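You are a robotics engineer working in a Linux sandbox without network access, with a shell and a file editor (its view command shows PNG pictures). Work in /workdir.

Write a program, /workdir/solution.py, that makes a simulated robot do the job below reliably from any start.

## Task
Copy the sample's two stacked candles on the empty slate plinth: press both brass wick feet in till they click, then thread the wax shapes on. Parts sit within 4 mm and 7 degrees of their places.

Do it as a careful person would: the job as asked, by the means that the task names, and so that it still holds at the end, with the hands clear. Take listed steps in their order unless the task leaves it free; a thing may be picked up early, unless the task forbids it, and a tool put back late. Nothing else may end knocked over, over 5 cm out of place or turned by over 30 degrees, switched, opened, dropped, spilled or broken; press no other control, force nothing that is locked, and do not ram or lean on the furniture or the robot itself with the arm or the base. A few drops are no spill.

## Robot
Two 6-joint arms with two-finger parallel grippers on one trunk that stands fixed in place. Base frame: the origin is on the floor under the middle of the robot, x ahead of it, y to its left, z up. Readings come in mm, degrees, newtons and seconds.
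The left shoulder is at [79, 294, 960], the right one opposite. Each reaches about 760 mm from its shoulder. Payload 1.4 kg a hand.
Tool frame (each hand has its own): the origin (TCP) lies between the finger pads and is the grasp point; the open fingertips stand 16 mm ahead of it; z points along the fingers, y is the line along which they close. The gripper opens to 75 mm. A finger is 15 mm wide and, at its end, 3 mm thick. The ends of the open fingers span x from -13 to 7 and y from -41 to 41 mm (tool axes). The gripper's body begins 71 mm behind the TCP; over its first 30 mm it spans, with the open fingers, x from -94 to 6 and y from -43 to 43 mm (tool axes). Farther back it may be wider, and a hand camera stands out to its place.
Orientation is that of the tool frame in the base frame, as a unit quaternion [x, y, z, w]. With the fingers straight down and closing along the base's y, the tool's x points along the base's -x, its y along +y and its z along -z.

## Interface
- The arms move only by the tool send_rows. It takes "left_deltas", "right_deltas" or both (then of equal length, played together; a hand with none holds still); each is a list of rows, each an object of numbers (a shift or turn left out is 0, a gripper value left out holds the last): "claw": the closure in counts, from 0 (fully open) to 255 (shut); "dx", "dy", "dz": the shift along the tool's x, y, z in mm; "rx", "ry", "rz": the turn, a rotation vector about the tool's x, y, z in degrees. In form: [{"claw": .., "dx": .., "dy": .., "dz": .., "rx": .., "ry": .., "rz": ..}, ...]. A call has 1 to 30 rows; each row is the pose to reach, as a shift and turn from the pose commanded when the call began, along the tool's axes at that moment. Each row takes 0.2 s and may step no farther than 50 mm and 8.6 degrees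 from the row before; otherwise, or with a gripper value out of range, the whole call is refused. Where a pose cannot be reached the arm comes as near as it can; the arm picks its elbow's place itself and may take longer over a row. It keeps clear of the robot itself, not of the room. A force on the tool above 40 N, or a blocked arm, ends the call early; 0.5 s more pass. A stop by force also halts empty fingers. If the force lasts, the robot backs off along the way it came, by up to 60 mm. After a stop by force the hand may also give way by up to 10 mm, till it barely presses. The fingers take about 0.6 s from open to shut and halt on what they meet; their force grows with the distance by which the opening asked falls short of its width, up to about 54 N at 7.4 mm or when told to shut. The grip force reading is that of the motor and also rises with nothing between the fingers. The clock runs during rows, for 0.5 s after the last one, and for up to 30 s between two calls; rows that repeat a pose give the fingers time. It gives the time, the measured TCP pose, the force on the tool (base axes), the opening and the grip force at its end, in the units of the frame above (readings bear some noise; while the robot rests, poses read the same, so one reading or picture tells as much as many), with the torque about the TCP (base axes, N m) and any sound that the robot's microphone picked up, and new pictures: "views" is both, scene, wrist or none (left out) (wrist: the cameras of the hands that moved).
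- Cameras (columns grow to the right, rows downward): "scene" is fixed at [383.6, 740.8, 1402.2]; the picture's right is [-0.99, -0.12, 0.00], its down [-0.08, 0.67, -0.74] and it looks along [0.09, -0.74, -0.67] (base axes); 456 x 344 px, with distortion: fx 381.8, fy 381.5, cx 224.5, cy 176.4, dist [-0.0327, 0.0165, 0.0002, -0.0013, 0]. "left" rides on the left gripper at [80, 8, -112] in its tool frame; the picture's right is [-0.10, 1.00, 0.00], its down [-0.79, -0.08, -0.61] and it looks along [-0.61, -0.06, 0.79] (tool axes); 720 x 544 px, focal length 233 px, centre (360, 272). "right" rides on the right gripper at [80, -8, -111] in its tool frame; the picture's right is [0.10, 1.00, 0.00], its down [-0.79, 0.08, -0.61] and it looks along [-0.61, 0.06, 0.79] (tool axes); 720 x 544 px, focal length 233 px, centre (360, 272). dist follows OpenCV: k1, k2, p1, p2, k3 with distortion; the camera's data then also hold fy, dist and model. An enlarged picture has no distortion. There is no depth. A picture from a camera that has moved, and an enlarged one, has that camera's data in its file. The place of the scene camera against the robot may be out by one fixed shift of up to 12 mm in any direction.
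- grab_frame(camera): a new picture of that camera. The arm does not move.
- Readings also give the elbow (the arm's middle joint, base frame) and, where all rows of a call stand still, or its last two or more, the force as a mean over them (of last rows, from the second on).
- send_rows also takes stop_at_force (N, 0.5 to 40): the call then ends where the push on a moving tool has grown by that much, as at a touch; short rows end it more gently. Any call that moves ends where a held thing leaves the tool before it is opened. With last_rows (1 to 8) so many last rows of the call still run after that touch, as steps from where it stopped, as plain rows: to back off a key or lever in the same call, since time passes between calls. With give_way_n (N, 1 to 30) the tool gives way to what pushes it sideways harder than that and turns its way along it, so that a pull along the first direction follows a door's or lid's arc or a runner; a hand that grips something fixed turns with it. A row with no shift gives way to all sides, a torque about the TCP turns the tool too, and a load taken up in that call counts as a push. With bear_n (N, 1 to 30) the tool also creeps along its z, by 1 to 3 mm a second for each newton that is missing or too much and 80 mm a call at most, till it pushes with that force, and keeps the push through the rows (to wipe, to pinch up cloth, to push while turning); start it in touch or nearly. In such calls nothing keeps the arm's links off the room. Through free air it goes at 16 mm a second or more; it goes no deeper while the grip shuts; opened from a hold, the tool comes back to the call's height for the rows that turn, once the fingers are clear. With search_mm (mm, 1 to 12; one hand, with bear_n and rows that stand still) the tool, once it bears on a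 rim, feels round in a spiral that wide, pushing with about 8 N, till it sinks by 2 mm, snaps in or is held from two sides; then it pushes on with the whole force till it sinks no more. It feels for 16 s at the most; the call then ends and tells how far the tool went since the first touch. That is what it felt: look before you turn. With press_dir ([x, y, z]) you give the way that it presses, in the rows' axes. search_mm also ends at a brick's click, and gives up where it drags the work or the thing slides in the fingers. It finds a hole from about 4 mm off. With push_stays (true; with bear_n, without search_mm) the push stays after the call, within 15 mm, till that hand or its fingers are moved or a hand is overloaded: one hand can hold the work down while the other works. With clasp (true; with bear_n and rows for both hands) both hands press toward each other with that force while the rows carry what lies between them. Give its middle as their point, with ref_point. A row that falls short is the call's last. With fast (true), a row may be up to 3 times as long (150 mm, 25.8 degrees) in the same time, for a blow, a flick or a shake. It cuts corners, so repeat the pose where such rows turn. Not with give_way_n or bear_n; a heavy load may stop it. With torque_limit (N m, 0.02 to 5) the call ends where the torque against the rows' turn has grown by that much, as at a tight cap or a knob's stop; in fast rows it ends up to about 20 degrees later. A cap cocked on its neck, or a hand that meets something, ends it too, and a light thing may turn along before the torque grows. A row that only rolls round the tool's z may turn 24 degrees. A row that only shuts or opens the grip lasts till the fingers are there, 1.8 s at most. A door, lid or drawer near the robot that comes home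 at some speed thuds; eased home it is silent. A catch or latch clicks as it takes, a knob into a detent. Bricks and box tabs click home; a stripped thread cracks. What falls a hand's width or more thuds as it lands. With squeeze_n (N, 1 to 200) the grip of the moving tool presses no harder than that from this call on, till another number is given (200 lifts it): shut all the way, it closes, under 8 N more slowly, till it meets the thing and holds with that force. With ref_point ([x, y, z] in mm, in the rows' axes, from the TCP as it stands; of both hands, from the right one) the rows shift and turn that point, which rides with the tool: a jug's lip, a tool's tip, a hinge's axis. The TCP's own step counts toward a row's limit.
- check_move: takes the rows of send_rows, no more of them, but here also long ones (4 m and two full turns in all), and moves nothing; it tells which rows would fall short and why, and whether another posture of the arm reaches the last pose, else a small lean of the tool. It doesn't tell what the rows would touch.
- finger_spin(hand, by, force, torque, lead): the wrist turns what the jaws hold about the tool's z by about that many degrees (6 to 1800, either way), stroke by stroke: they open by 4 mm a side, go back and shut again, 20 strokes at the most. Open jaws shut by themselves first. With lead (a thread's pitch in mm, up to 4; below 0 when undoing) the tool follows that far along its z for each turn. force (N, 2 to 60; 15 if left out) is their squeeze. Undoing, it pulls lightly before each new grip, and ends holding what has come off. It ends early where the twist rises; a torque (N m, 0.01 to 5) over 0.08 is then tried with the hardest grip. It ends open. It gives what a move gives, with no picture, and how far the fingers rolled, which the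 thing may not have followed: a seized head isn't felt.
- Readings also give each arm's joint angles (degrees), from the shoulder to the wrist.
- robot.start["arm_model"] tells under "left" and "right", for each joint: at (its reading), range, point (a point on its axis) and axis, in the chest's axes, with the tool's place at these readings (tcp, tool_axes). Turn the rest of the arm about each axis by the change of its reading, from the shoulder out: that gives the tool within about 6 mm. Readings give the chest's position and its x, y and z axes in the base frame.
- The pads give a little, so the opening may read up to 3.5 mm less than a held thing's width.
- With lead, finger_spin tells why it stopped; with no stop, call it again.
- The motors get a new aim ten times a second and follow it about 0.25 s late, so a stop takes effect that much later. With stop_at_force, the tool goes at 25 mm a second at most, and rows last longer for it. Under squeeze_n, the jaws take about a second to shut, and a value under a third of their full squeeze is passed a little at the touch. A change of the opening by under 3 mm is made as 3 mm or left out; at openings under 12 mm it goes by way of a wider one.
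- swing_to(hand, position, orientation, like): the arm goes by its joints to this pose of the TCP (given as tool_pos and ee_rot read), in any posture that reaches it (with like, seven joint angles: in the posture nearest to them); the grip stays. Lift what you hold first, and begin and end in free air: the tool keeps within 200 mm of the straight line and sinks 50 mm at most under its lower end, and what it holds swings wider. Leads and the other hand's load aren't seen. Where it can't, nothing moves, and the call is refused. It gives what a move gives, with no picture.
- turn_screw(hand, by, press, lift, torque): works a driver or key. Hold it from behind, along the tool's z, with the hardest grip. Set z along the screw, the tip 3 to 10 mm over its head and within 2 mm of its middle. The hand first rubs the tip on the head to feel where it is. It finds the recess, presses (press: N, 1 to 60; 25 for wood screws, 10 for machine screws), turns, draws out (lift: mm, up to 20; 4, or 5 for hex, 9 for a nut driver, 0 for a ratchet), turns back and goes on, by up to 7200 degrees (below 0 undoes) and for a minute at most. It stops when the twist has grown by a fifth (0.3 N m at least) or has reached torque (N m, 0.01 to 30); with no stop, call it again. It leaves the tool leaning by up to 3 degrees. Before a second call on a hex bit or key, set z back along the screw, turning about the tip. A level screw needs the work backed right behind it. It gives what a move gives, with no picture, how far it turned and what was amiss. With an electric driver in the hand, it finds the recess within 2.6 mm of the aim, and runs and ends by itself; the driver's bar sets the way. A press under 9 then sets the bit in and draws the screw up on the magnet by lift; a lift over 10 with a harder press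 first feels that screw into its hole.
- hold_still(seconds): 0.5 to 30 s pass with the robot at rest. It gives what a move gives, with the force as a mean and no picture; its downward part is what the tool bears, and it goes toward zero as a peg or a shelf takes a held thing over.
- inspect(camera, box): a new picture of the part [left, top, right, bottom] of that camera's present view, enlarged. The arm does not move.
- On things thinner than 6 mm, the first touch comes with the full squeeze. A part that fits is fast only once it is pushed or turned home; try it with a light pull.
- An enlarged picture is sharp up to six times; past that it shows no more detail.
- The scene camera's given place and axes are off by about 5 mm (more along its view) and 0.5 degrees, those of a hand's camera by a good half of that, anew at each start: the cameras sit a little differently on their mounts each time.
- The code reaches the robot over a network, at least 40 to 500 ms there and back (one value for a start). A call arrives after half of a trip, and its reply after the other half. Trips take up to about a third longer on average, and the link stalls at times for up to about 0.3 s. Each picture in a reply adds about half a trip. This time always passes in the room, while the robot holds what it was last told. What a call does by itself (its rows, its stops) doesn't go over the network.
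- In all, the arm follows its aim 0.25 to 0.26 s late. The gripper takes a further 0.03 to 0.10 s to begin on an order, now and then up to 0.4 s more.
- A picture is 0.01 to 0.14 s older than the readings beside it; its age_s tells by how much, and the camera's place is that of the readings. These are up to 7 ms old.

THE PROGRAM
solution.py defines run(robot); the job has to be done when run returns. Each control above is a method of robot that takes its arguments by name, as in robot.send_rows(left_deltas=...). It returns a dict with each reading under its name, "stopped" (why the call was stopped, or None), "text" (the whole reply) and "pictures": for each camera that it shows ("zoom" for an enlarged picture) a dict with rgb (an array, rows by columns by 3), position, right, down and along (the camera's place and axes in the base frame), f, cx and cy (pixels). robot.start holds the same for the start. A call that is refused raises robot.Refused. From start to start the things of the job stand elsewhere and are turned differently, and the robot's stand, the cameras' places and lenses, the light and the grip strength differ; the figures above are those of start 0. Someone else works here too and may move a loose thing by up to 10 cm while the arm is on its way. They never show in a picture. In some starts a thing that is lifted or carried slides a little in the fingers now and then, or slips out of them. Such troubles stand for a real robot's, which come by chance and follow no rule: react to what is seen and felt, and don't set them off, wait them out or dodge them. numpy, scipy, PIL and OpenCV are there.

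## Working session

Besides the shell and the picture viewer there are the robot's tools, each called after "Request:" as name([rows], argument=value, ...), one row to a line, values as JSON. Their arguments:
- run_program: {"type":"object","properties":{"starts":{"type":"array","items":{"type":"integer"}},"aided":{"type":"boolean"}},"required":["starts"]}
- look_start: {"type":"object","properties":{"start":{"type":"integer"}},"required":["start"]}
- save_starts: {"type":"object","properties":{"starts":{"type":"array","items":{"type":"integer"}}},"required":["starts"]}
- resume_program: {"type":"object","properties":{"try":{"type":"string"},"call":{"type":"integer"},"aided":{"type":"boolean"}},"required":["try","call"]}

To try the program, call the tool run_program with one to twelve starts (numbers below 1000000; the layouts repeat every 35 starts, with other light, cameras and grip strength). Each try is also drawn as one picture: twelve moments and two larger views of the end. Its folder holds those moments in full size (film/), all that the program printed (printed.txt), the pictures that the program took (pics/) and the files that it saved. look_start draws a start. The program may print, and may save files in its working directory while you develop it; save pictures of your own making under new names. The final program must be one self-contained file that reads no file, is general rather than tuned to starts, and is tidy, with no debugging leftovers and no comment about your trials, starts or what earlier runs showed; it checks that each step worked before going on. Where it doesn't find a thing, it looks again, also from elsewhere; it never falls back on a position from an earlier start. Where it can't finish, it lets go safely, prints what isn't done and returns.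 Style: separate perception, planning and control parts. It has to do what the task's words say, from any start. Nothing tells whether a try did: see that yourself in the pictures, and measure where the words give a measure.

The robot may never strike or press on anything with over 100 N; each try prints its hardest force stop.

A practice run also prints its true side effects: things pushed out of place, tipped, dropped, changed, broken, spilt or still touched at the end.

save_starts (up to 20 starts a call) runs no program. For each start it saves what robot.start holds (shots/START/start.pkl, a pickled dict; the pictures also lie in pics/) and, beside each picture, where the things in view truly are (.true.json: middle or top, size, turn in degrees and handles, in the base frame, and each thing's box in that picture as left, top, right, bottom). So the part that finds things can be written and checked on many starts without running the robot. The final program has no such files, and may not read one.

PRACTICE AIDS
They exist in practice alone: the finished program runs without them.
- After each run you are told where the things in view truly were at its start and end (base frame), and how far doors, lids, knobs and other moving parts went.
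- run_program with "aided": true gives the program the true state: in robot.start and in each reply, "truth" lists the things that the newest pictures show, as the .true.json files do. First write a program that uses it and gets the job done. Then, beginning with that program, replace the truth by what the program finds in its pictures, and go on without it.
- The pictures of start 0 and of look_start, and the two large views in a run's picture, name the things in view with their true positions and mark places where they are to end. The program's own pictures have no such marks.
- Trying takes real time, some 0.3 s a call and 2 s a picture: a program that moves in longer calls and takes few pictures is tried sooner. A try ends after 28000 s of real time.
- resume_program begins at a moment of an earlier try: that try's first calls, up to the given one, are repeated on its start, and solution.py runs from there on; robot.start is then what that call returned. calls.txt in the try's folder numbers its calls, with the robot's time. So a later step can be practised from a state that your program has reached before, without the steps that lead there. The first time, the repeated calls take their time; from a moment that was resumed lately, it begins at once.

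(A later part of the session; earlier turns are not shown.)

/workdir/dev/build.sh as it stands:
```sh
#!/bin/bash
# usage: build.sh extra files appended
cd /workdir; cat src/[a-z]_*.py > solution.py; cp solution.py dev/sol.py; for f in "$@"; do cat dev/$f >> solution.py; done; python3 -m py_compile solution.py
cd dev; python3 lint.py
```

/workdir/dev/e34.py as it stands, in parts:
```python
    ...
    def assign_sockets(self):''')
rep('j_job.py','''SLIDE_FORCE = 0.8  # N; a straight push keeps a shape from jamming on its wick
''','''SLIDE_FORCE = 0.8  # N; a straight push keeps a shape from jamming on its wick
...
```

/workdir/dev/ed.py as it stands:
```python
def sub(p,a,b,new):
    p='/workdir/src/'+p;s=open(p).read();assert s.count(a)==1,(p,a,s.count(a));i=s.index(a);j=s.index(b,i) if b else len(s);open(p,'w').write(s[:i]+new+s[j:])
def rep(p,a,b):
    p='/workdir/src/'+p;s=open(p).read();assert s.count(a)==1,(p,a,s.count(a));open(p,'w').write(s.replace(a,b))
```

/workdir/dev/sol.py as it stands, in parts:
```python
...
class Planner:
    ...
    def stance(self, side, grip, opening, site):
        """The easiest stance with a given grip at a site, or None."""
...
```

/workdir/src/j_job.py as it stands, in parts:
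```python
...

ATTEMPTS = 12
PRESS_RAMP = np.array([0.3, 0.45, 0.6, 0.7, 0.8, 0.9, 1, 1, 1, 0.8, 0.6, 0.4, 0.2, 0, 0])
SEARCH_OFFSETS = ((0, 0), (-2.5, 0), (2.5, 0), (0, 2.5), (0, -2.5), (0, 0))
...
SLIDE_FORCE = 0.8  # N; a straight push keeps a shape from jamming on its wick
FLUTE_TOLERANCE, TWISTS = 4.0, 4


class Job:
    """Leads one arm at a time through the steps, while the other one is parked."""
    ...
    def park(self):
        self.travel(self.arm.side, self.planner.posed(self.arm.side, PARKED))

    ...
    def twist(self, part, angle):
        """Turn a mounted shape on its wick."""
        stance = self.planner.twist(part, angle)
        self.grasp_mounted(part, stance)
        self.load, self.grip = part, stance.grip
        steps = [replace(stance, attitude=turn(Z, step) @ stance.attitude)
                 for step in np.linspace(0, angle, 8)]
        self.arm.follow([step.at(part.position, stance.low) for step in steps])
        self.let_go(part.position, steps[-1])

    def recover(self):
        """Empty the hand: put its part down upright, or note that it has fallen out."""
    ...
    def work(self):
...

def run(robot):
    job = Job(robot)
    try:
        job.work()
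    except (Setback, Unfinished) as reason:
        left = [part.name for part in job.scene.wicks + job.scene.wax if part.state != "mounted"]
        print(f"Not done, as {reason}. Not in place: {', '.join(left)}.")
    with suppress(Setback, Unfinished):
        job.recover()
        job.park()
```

Request:
run_program(starts=[89,98,108,114,81,82,83,84], aided=true)

```text
start 89: the program ran to its end; ended at 836 s after 458 calls; force stops 0; side effects: none; picture: runs/034_start89/film.png
truly, at the start (base frame, mm): empty slate plinth middle [276.0, -73.0, 750.0], turned 9.0 degrees; red wax disc middle [462.0, -146.0, 748.0], turned -8.0 degrees; cream wax rosette middle [282.0, 95.0, 749.0], turned -100.0 degrees; green wax saucer middle [330.0, -465.0, 751.0], turned -26.0 degrees; yellow wax disc middle [357.0, 131.0, 748.0], turned -180.0 degrees; pink wax rosette middle [209.0, -279.0, 749.0], turned -129.0 degrees; blue wax cone middle [458.0, -45.0, 753.0], turned 114.0 degrees; teal wax disc middle [537.0, 260.0, 748.0], turned 72.0 degrees; orange wax ball middle [355.0, -335.0, 755.0], turned 127.0 degrees; purple wax rosette middle [297.0, -255.0, 749.0], turned -91.0 degrees; cream wax saucer middle [342.0, 219.0, 751.0], turned -170.0 degrees; red wax ball middle [310.0, -182.0, 755.0], turned -51.0 degrees; footed wick middle [261.0, 255.0, 811.0], turned -144.0 degrees; footed wick middle [481.0, -275.0, 811.0], turned -77.0 degrees; sample sign middle [578.0, -228.0, 766.0], turned -88.0 degrees; finished sample middle [655.0, 34.0, 818.0], turned -92.0 degrees
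truly, at the end (base frame, mm): empty slate plinth middle [276.0, -74.0, 750.0], turned 9.0 degrees; red wax disc middle [224.0, -82.0, 777.0], turned 21.0 degrees; cream wax rosette middle [225.0, -82.0, 794.0], turned -99.0 degrees; green wax saucer middle [224.0, -82.0, 814.0], turned 74.0 degrees; yellow wax disc middle [224.0, -82.0, 833.0], turned -169.0 degrees; pink wax rosette middle [224.0, -83.0, 850.0], turned -13.0 degrees; blue wax cone middle [224.0, -82.0, 872.0], turned 95.0 degrees; teal wax disc middle [327.0, -64.0, 777.0], turned 41.0 degrees; orange wax ball middle [327.0, -65.0, 800.0], turned -114.0 degrees; purple wax rosette middle [327.0, -66.0, 824.0], turned 77.0 degrees; cream wax saucer middle [327.0, -65.0, 844.0], turned 59.0 degrees; red wax ball middle [328.0, -65.0, 870.0], turned -21.0 degrees; footed wick middle [327.0, -65.0, 826.0], turned -114.0 degrees; footed wick middle [224.0, -82.0, 826.0], turned 178.0 degrees
RESULT OK [4, 0, 0] calls 458 t 836.3 cpu 26

start 98: the program ran to its end; ended at 1032 s after 513 calls; force stops 0; side effects: none; picture: runs/034_start98/film.png
truly, at the start (base frame, mm): empty slate plinth middle [480.0, 160.0, 750.0], turned -178.0 degrees; red wax disc middle [491.0, -304.0, 748.0], turned -97.0 degrees; cream wax rosette middle [402.0, 294.0, 749.0], turned -75.0 degrees; green wax saucer middle [381.0, 39.0, 751.0], turned 66.0 degrees; yellow wax disc middle [645.0, 186.0, 748.0], turned -4.0 degrees; pink wax rosette middle [320.0, -105.0, 749.0], turned -70.0 degrees; blue wax cone middle [569.0, 365.0, 753.0], turned 110.0 degrees; teal wax disc middle [397.0, 425.0, 748.0], turned -97.0 degrees; orange wax ball middle [584.0, -50.0, 755.0], turned 103.0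 degrees; purple wax rosette middle [418.0, -134.0, 749.0], turned -74.0 degrees; cream wax saucer middle [475.0, -23.0, 751.0], turned 38.0 degrees; red wax ball middle [489.0, -115.0, 755.0], turned -32.0 degrees; footed wick middle [298.0, 113.0, 811.0], turned -148.0 degrees; footed wick middle [370.0, -214.0, 811.0], turned 75.0 degrees
truly, at the end (base frame, mm): empty slate plinth middle [480.0, 160.0, 750.0], turned -178.0 degrees; red wax disc middle [532.0, 162.0, 777.0], turned -28.0 degrees; cream wax rosette middle [532.0, 163.0, 794.0], turned -66.0 degrees; green wax saucer middle [532.0, 163.0, 814.0], turned -95.0 degrees; yellow wax disc middle [532.0, 163.0, 833.0], turned -3.0 degrees; pink wax rosette middle [533.0, 163.0, 850.0], turned -20.0 degrees; blue wax cone middle [532.0, 162.0, 872.0], turned 90.0 degrees; teal wax disc middle [428.0, 158.0, 777.0], turned 71.0 degrees; orange wax ball middle [428.0, 158.0, 800.0], turned 143.0 degrees; purple wax rosette middle [429.0, 158.0, 824.0], turned -65.0 degrees; cream wax saucer middle [428.0, 159.0, 844.0], turned 58.0 degrees; red wax ball middle [428.0, 158.0, 870.0], turned -12.0 degrees; footed wick middle [532.0, 163.0, 826.0], turned -177.0 degrees; footed wick middle [428.0, 158.0, 826.0], turned 59.0 degrees
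Trying again: the teal disc is not where it was.
Trying again: stopped in row 5 (left hand): the held thing left the tool; the commanded pose is now the measured one.
RESULT OK [0, 0, 0] calls 513 t 1030.9 cpu 34

start 108: the program ran to its end; ended at 990 s after 531 calls; force stops 0; side effects: none; picture: runs/034_start108/film.png
truly, at the start (base frame, mm): empty slate plinth middle [577.0, 156.0, 750.0], turned -175.0 degrees; red wax disc middle [503.0, -358.0, 748.0], turned -102.0 degrees; cream wax rosette middle [352.0, 136.0, 749.0], turned -101.0 degrees; green wax saucer middle [292.0, -104.0, 751.0], turned 149.0 degrees; yellow wax disc middle [305.0, 5.0, 748.0], turned -11.0 degrees; pink wax rosette middle [465.0, -183.0, 749.0], turned -94.0 degrees; blue wax cone middle [326.0, 325.0, 753.0], turned 169.0 degrees; teal wax disc middle [455.0, 263.0, 748.0], turned 174.0 degrees; orange wax ball middle [380.0, -129.0, 755.0], turned 149.0 degrees; purple wax rosette middle [327.0, -282.0, 749.0], turned -60.0 degrees; cream wax saucer middle [506.0, -12.0, 751.0], turned 153.0 degrees; red wax ball middle [619.0, -258.0, 755.0], turned 85.0 degrees; footed wick middle [583.0, -175.0, 811.0], turned -94.0 degrees; footed wick middle [304.0, -188.0, 811.0], turned 159.0 degrees
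truly, at the end (base frame, mm): empty slate plinth middle [576.0, 156.0, 750.0], turned -175.0 degrees; red wax disc middle [628.0, 161.0, 777.0], turned -92.0 degrees; cream wax rosette middle [628.0, 161.0, 794.0], turned -61.0 degrees; green wax saucer middle [628.0, 161.0, 814.0], turned -140.0 degrees; yellow wax disc middle [628.0, 161.0, 833.0], turned 40.0 degrees; pink wax rosette middle [627.0, 160.0, 850.0], turned -64.0 degrees; blue wax cone middle [628.0, 160.0, 872.0], turned 69.0 degrees; teal wax disc middle [524.0, 151.0, 777.0], turned 14.0 degrees; orange wax ball middle [525.0, 152.0, 800.0], turned 180.0 degrees; purple wax rosette middle [524.0, 151.0, 824.0], turned 5.0 degrees; cream wax saucer middle [524.0, 152.0, 844.0], turned 174.0 degrees; red wax ball middle [524.0, 150.0, 870.0], turned 125.0 degrees; footed wick middle [628.0, 160.0, 826.0], turned -134.0 degrees; footed wick middle [525.0, 151.0, 826.0], turned -164.0 degrees
RESULT OK [2, -2, 0] calls 531 t 989.8 cpu 31

start 114: the program ran to its end; ended at 827 s after 485 calls; force stops 0; side effects: none; picture: runs/034_start114/film.png
truly, at the start (base frame, mm): empty slate plinth middle [480.0, 165.0, 750.0], turned 176.0 degrees; red wax disc middle [577.0, -136.0, 748.0], turned -139.0 degrees; cream wax rosette middle [382.0, 298.0, 749.0], turned -95.0 degrees; green wax saucer middle [576.0, 43.0, 751.0], turned -150.0 degrees; yellow wax disc middle [406.0, 391.0, 748.0], turned -142.0 degrees; pink wax rosette middle [333.0, -71.0, 749.0], turned -96.0 degrees; blue wax cone middle [448.0, 307.0, 753.0], turned -85.0 degrees; teal wax disc middle [558.0, 389.0, 748.0], turned 44.0 degrees; orange wax ball middle [443.0, 17.0, 755.0], turned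 -13.0 degrees; purple wax rosette middle [442.0, -63.0, 749.0], turned -74.0 degrees; cream wax saucer middle [314.0, 175.0, 751.0], turned -168.0 degrees; red wax ball middle [591.0, -250.0, 755.0], turned -67.0 degrees; footed wick middle [354.0, 473.0, 811.0], turned 22.0 degrees; footed wick middle [498.0, -318.0, 811.0], turned 65.0 degrees
truly, at the end (base frame, mm): empty slate plinth middle [480.0, 164.0, 750.0], turned 176.0 degrees; red wax disc middle [532.0, 162.0, 777.0], turned -169.0 degrees; cream wax rosette middle [532.0, 161.0, 794.0], turned -4.0 degrees; green wax saucer middle [532.0, 160.0, 814.0], turned -139.0 degrees; yellow wax disc middle [532.0, 161.0, 833.0], turned -170.0 degrees; pink wax rosette middle [532.0, 160.0, 850.0], turned -72.0 degrees; blue wax cone middle [531.0, 161.0, 872.0], turned -104.0 degrees; teal wax disc middle [428.0, 168.0, 777.0], turned -175.0 degrees; orange wax ball middle [428.0, 168.0, 800.0], turned -33.0 degrees; purple wax rosette middle [428.0, 169.0, 824.0], turned -49.0 degrees; cream wax saucer middle [429.0, 169.0, 844.0], turned -158.0 degrees; red wax ball middle [428.0, 167.0, 870.0], turned -27.0 degrees; footed wick middle [428.0, 168.0, 826.0], turned 0.0 degrees; footed wick middle [532.0, 161.0, 826.0], turned 106.0 degrees
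RESULT OK [0, 0, 0] calls 485 t 826.8 cpu 24

start 81: the program ran to its end; ended at 1098 s after 541 calls; force stops 0; side effects: none; picture: runs/034_start81/film.png
truly, at the start (base frame, mm): empty slate plinth middle [504.0, 84.0, 750.0], turned -92.0 degrees; red wax disc middle [614.0, 102.0, 748.0], turned 68.0 degrees; cream wax rosette middle [414.0, 252.0, 749.0], turned -104.0 degrees; green wax saucer middle [345.0, -349.0, 751.0], turned -45.0 degrees; yellow wax disc middle [492.0, 265.0, 748.0], turned -10.0 degrees; pink wax rosette middle [386.0, -6.0, 749.0], turned -94.0 degrees; blue wax cone middle [699.0, 373.0, 753.0], turned 136.0 degrees; teal wax disc middle [368.0, 466.0, 748.0], turned -95.0 degrees; orange wax ball middle [418.0, -284.0, 755.0], turned 9.0 degrees; purple wax rosette middle [475.0, -80.0, 749.0], turned -88.0 degrees; cream wax saucer middle [349.0, 161.0, 751.0], turned 148.0 degrees; red wax ball middle [614.0, -222.0, 755.0], turned 135.0 degrees; footed wick middle [368.0, 332.0, 811.0], turned -172.0 degrees; footed wick middle [555.0, -139.0, 811.0], turned 63.0 degrees
truly, at the end (base frame, mm): empty slate plinth middle [503.0, 84.0, 750.0], turned -92.0 degrees; red wax disc middle [505.0, 137.0, 777.0], turned 128.0 degrees; cream wax rosette middle [506.0, 136.0, 794.0], turned -25.0 degrees; green wax saucer middle [505.0, 137.0, 814.0], turned 34.0 degrees; yellow wax disc middle [505.0, 136.0, 833.0], turned -10.0 degrees; pink wax rosette middle [506.0, 137.0, 850.0], turned -48.0 degrees; blue wax cone middle [505.0, 137.0, 872.0], turned 137.0 degrees; teal wax disc middle [500.0, 32.0, 777.0], turned 76.0 degrees; orange wax ball middle [501.0, 32.0, 800.0], turned -10.0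 degrees; purple wax rosette middle [502.0, 33.0, 824.0], turned -71.0 degrees; cream wax saucer middle [501.0, 32.0, 844.0], turned 78.0 degrees; red wax ball middle [500.0, 32.0, 870.0], turned 165.0 degrees; footed wick middle [506.0, 136.0, 826.0], turned 81.0 degrees; footed wick middle [501.0, 33.0, 826.0], turned 82.0 degrees
RESULT OK [0, -1, -2] calls 541 t 1097.5 cpu 26

start 82: the program ran to its end; ended at 1090 s after 561 calls; force stops 0; side effects: none; picture: runs/034_start82/film.png
truly, at the start (base frame, mm): empty slate plinth middle [581.0, -136.0, 750.0], turned -57.0 degrees; red wax disc middle [409.0, -614.0, 748.0], turned 2.0 degrees; cream wax rosette middle [345.0, 47.0, 749.0], turned -109.0 degrees; green wax saucer middle [368.0, -54.0, 751.0], turned 102.0 degrees; yellow wax disc middle [590.0, 255.0, 748.0], turned 92.0 degrees; pink wax rosette middle [395.0, -226.0, 749.0], turned -124.0 degrees; blue wax cone middle [336.0, 249.0, 753.0], turned -39.0 degrees; teal wax disc middle [428.0, 206.0, 748.0], turned 173.0 degrees; orange wax ball middle [672.0, -415.0, 755.0], turned -52.0 degrees; purple wax rosette middle [483.0, -342.0, 749.0], turned -87.0 degrees; cream wax saucer middle [621.0, 26.0, 751.0], turned -123.0 degrees; red wax ball middle [370.0, -337.0, 755.0], turned -155.0 degrees; footed wick middle [315.0, -211.0, 811.0], turned -79.0 degrees; footed wick middle [390.0, -491.0, 811.0], turned -39.0 degrees
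truly, at the end (base frame, mm): empty slate plinth middle [581.0, -136.0, 750.0], turned -57.0 degrees; red wax disc middle [552.0, -91.0, 777.0], turned -88.0 degrees; cream wax rosette middle [552.0, -92.0, 794.0], turned -124.0 degrees; green wax saucer middle [552.0, -92.0, 814.0], turned 152.0 degrees; yellow wax disc middle [552.0, -92.0, 833.0], turned 51.0 degrees; pink wax rosette middle [552.0, -93.0, 850.0], turned -102.0 degrees; blue wax cone middle [552.0, -92.0, 872.0], turned -129.0 degrees; teal wax disc middle [609.0, -179.0, 777.0], turned 123.0 degrees; orange wax ball middle [609.0, -179.0, 800.0], turned -26.0 degrees; purple wax rosette middle [608.0, -179.0, 824.0], turned -57.0 degrees; cream wax saucer middle [610.0, -179.0, 844.0], turned -105.0 degrees; red wax ball middle [608.0, -180.0, 870.0], turned 0.0 degrees; footed wick middle [553.0, -92.0, 826.0], turned 88.0 degrees; footed wick middle [609.0, -179.0, 826.0], turned 73.0 degrees
Trying again: stopped in row 9 (right hand): the held thing left the tool; the commanded pose is now the measured one.
Trying again: stopped in row 14 (left hand): the held thing left the tool; the commanded pose is now the measured one.
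Trying again: stopped in row 5 (right hand): the held thing left the tool; the commanded pose is now the measured one.
RESULT OK [0, 0, 0] calls 561 t 1089.5 cpu 28

start 83: the program ran to its end; ended at 916 s after 525 calls; force stops 0; side effects: none; picture: runs/034_start83/film.png
truly, at the start (base frame, mm): empty slate plinth middle [486.0, 78.0, 750.0], turned 101.0 degrees; red wax disc middle [490.0, -278.0, 748.0], turned 149.0 degrees; cream wax rosette middle [380.0, 244.0, 749.0], turned -62.0 degrees; green wax saucer middle [351.0, -28.0, 751.0], turned 52.0 degrees; yellow wax disc middle [296.0, 146.0, 748.0], turned -26.0 degrees; pink wax rosette middle [437.0, -179.0, 749.0], turned -82.0 degrees; blue wax cone middle [424.0, 489.0, 753.0], turned -28.0 degrees; teal wax disc middle [569.0, 371.0, 748.0], turned -23.0 degrees; orange wax ball middle [409.0, -251.0, 755.0], turned 55.0 degrees; purple wax rosette middle [458.0, -86.0, 749.0], turned -94.0 degrees; cream wax saucer middle [585.0, -111.0, 751.0], turned -3.0 degrees; red wax ball middle [438.0, -366.0, 755.0], turned 109.0 degrees; footed wick middle [685.0, 54.0, 811.0], turned -113.0 degrees; footed wick middle [630.0, 138.0, 811.0], turned 3.0 degrees
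truly, at the end (base frame, mm): empty slate plinth middle [486.0, 78.0, 750.0], turned 101.0 degrees; red wax disc middle [496.0, 26.0, 777.0], turned -154.0 degrees; cream wax rosette middle [497.0, 27.0, 794.0], turned -101.0 degrees; green wax saucer middle [495.0, 26.0, 814.0], turned -8.0 degrees; yellow wax disc middle [495.0, 26.0, 833.0], turned -158.0 degrees; pink wax rosette middle [496.0, 26.0, 850.0], turned 171.0 degrees; blue wax cone middle [496.0, 26.0, 872.0], turned -88.0 degrees; teal wax disc middle [475.0, 129.0, 777.0], turned 147.0 degrees; orange wax ball middle [476.0, 128.0, 800.0], turned 25.0 degrees; purple wax rosette middle [476.0, 128.0, 824.0], turned -124.0 degrees; cream wax saucer middle [475.0, 128.0, 844.0], turned 17.0 degrees; red wax ball middle [476.0, 128.0, 870.0], turned 179.0 degrees; footed wick middle [496.0, 27.0, 826.0], turned -104.0 degrees; footed wick middle [476.0, 129.0, 826.0], turned 4.0 degrees
Trying again: stopped in row 4 (right hand): the held thing left the tool; the commanded pose is now the measured one.
RESULT OK [0, 2, 0] calls 525 t 915.4 cpu 29

start 84: the program ran to its end; ended at 902 s after 507 calls; force stops 0; side effects: none; picture: runs/034_start84/film.png
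truly, at the start (base frame, mm): empty slate plinth middle [495.0, -118.0, 750.0], turned -92.0 degrees; red wax disc middle [268.0, -331.0, 748.0], turned 177.0 degrees; cream wax rosette middle [350.0, 215.0, 749.0], turned -59.0 degrees; green wax saucer middle [324.0, 108.0, 751.0], turned 1.0 degrees; yellow wax disc middle [417.0, 378.0, 748.0], turned 61.0 degrees; pink wax rosette middle [251.0, -115.0, 749.0], turned -128.0 degrees; blue wax cone middle [502.0, 34.0, 753.0], turned -133.0 degrees; teal wax disc middle [437.0, 193.0, 748.0], turned 103.0 degrees; orange wax ball middle [258.0, -254.0, 755.0], turned 56.0 degrees; purple wax rosette middle [360.0, -179.0, 749.0], turned -55.0 degrees; cream wax saucer middle [337.0, -14.0, 751.0], turned 45.0 degrees; red wax ball middle [439.0, -290.0, 755.0], turned 56.0 degrees; footed wick middle [545.0, 170.0, 811.0], turned 149.0 degrees; footed wick middle [352.0, -440.0, 811.0], turned 86.0 degrees; finished sample middle [701.0, 92.0, 818.0], turned -65.0 degrees; sample sign middle [612.0, -135.0, 766.0], turned -116.0 degrees
truly, at the end (base frame, mm): empty slate plinth middle [495.0, -118.0, 750.0], turned -92.0 degrees; red wax disc middle [496.0, -65.0, 777.0], turned -18.0 degrees; cream wax rosette middle [497.0, -65.0, 794.0], turned -92.0 degrees; green wax saucer middle [496.0, -67.0, 814.0], turned -60.0 degrees; yellow wax disc middle [496.0, -65.0, 833.0], turned 30.0 degrees; pink wax rosette middle [497.0, -65.0, 850.0], turned -47.0 degrees; blue wax cone middle [496.0, -65.0, 872.0], turned -111.0 degrees; teal wax disc middle [493.0, -169.0, 777.0], turned 43.0 degrees; orange wax ball middle [493.0, -170.0, 800.0], turned -35.0 degrees; purple wax rosette middle [492.0, -170.0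, 824.0], turned -71.0 degrees; cream wax saucer middle [492.0, -170.0, 844.0], turned 15.0 degrees; red wax ball middle [492.0, -170.0, 870.0], turned 76.0 degrees; footed wick middle [496.0, -66.0, 826.0], turned 120.0 degrees; footed wick middle [493.0, -170.0, 826.0], turned 39.0 degrees
Trying again: stopped in row 10 (left hand): the held thing left the tool; the commanded pose is now the measured one.
Trying again: stopped in row 5 (right hand): the held thing left the tool; the commanded pose is now the measured one.
RESULT OK [0, 0, -2] calls 507 t 901.8 cpu 25
```

```bash
cd /workdir && for d in runs/034_*; do echo $d; grep -h -E "flutes|TWIST|SETBACK" $d/log.txt | cut -c13-70 | sed 's/  flutes /f /; s/ tcp.*//; s/SETBACK stopped.*/slip/' | tr '\n' '|'; echo; done; grep -h TWIST runs/034_*/log.txt | awk '{print $NF}' | tr '\n' ' '; grep -A12 TWIST runs/034_start108/log.txt | head -30 | cut -c1-140
```

```text
runs/034_start108
f -1.0 true -1.5 0|f 1.3 true 1.3 0|f -2.2 true -2.0 0|f -5.5 true -5.6 0|  TWIST 5.5 left h-20 low 0 ease 1.00 lean 30.0|f -0.3 true -0.6 0|f 1.4 true 1.2 1|f -1.7 true -1.8 0|
runs/034_start114
f 7.4 true 7.3 0|f -0.1 true 0.7 0|f 11.0 true -11.0 0|f -4.4 true -4.3 0|  TWIST 4.4 right h50 low 0 ease 1.00 lean 45.0|f 0.2 true 0.7 0|f -0.6 true -0.9 0|f 6.1 true 5.7 0|  TWIST -6.1 left h-30 low 0 ease 0.98 lean 30.0|f 0.0 true -0.3 0|
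runs/034_start81
f -2.1 true -1.5 0|f -9.3 true -8.6 0|  TWIST 9.3 left h-30 low 6 ease 0.99 lean 45.0|f -0.2 true 0.4 0|f -6.2 true -5.9 0|f -8.3 true -7.3 0|  TWIST 8.3 left h-10 low 0 ease 0.97 lean 30.0|f -0.4 true 0.7 0|f 10.1 true 10.4 0|f -7.0 true -7.2 0|  TWIST 7.0 left h-20 low 0 ease 1.00 lean 30.0|f -0.3 true -0.2 0|
runs/034_start82
slip|slip|f -4.6 true -4.4 1|f 5.7 true 6.1 0|  TWIST -5.7 right h140 low 0 ease 0.87 lean -26.0|f 0.7 true 1.1 0|f -9.8 true -9.0 0|f 1.5 true 1.3 0|f -9.5 true -9.6 1|f 8.1 true 8.5 0|  TWIST -8.1 right h30 low 0 ease 0.99 lean 30.0|f 0.1 true 0.5 0|slip|
runs/034_start83
f -7.5 true -7.5 1|f -4.6 true -4.4 0|  TWIST 4.6 left h0 low 6 ease 0.94 lean 45.0|f 0.3 true 0.6 0|f 0.5 true 0.9 0|f 9.9 true 10.2 0|  TWIST -9.9 left h-20 low 0 ease 0.99 lean 30.0|f -0.2 true 0.1 0|slip|f -2.5 true -1.5 180|f 4.4 true 5.5 180|  TWIST -4.4 left h-40 low 0 ease 0.99 lean 30.0|f 1.9 true 2.5 180|
runs/034_start84
slip|f 2.9 true 3.9 0|f -6.5 true -6.4 0|  TWIST 6.5 left h-40 low 6 ease 1.00 lean 45.0|f 0.3 true 0.6 0|slip|f 8.5 true 9.4 0|f -1.4 true -0.8 0|f 2.1 true 2.2 0|f 9.7 true 10.8 0|  TWIST -9.7 right h30 low 0 ease 1.00 lean 15.0|f -0.2 true 0.8 0|
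runs/034_start89
f -4.2 true -4.2 0|f 3.6 true 3.9 0|f 4.3 true 3.6 1|f -7.7 true -8.3 0|  TWIST 7.7 left h-50 low 3 ease 1.00 lean 15.0|f 0.0 true -0.2 0|f -8.9 true -8.6 0|f -5.6 true -5.9 0|  TWIST 5.6 left h-60 low 0 ease 1.00 lean 15.0|f 0.5 true 0.1 0|
runs/034_start98
SETBACK the teal disc is not where it was|slip|f -7.0 true -8.6 0|f -0.7 true -2.1 0|f 9.4 true 8.5 0|f 10.7 true 9.6 0|  TWIST -10.7 left h-10 low 3 ease 0.99 lean 15.0|f 0.1 true -1.4 0|f 3.9 true 2.0 0|f -9.8 true 11.0 0|  TWIST 9.8 left h-30 low 0 ease 0.98 lean 30.0|f -0.3 true -1.5 0|
0.3s 0.5s 0.3s 0.4s 0.4s 0.4s 0.3s 0.3s 0.3s 0.4s 0.4s 0.4s 0.4s 0.7s 0.5s 0.5s 0.3s  356  685.1   TWIST 5.5 left h-20 low 0 ease 1.00 lean 30.0 tcp [-3.  18.1] y 0.0 roll 0.0 0.3s
 358  689.3   look #358 left f565 n=3 P 0.1s
 362  697.4   settle 3 [-0.5  0.5  0.4]
 364  700.5   close 45.8
 365  703.3   let go [-0.9  0.5 -1.2]
 368  706.8   look #368 left f550 n=2 P 0.1s purple rosette:missing>mounted@[530.7 153.2]
 368  706.8 ==  purple rosette
 369  706.8   flutes -0.3 true -0.6 0
 369  706.8 ==  yellow disc
 369  706.8   plan [310.    6.6] left h-110 ease 0.89 lean 45.0 tcp [-4.2 17.1] y 0.0 roll 0.0 via None 0.2s
 371  713.3   look #371 left f233 n=4 0.1s
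 373  718.5   settle 1 [ 2.1 -0.9  2.9]
 375  719.7   look #375 left f768 n=1 0.1s
```

```bash
cd /workdir/dev && python3 - <<'EOF'
from ed import *
rep('j_job.py','FLUTE_TOLERANCE, TWISTS = 4.0, 4\n','FLUTE_TOLERANCE = 3.0\n')
rep('j_job.py','ATTEMPTS = 12\n','ATTEMPTS, TWISTS = 12, 4\n')
rep('j_job.py','''        self.load, self.grip = part, stance.grip
''','''        self.load, self.grip, part.state = part, stance.grip, "held"
''')
sub('j_job.py','''

def run(robot):''',None,'''
    def withdraw(self):
        """Put down what the hand may still hold, and bring it clear."""
        for _ in range(3):
            with suppress(Setback, Unfinished):
                self.recover()
                return self.park()


def run(robot):
    job = Job(robot)
    try:
        job.work()
    except (Setback, Unfinished) as reason:
        left = [part.name for part in job.scene.wicks + job.scene.wax if part.state != "mounted"]
        print(f"Not done, as {reason}. Not in place: {', '.join(left)}.")
    finally:
        job.withdraw()
''')
EOF
./build.sh w.py; grep -n "#" ../src/*.py | grep -v "# ===" | sed 's/.*#/#/' | tr '\n' ' '
```

```text
# Geometry: poses are 4 x 4 matrices # The robot # N, lumped at each link's end # per N m # where a held part's axis crosses the pads # the gripper's body lies behind this z and this x # the robot's own, under its shoulders # Straight edges of a fingertip in tool axes, y counted from its pad. # The parts # along the plinth, whose name plate faces its -y # round a rosette # (radius, height) from the bottom up # Hue, saturation and value ranges in a picture balanced so that the table top is WOOD. # a plinth has none # None until it is found # or "standing" (on the table), "fallen", "held", "mounted" # where on the plinth it belongs # how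 a rosette's flutes are turned there # Perception: measuring in one picture # the pixels that the camera's own hand covers # on the outline, in the thing's own frame # the edges found for them # the share of the outline that is in view # the share of that which lies on an edge # how far the edges lie from the outline, in pixels # Perception: the arms' errors and the places of things, estimated together # An arm's errors: joint zeros, joint sag per N m, its stand, its camera's mount, and a # slack that changes from pose to pose. Each row gives the usual values, then their spread. # the hand's travel over which its slack is forgotten # Light and blur bias a whole outline alike: by a shift, a swell and a stretch. # Perception: the scene # how a standing part may differ from a guess # votes for the side that a name plate is on # of a thing that someone else shifts # as bare table or a known thing # Planning # above everything on the table # the greatest lean at which the wrist presses well # how far a shape may slide down its wick # how easy a stance is with so much room round the hand # Joint angles of the left arm; the right arm mirrors them. # how far a wick stands up from there # the ways in which the part's frame may lie there # how hard the part has to be pressed down there # the TCP's pose in the part's frame # how far above the site the part is when the hand can go no lower # the same, when the hand is clear of the site # up to 1, with room to spare in the joints and round the hand # the parts and the stances chosen for them so far # keeps the aim as the elbow bends # Control # backlash of the first joint, to either side # the pose last commanded, as the robot reads poses # what the joints' aims need on top, against friction and load # to correct more would be to press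 on something # The job # how far a level hand gets ahead as it starts to bear on something # N; a straight push keeps a shape from jamming on its wick # the part in the hand, and the TCP's pose in its frame # Moving and looking # Handling a part 
```

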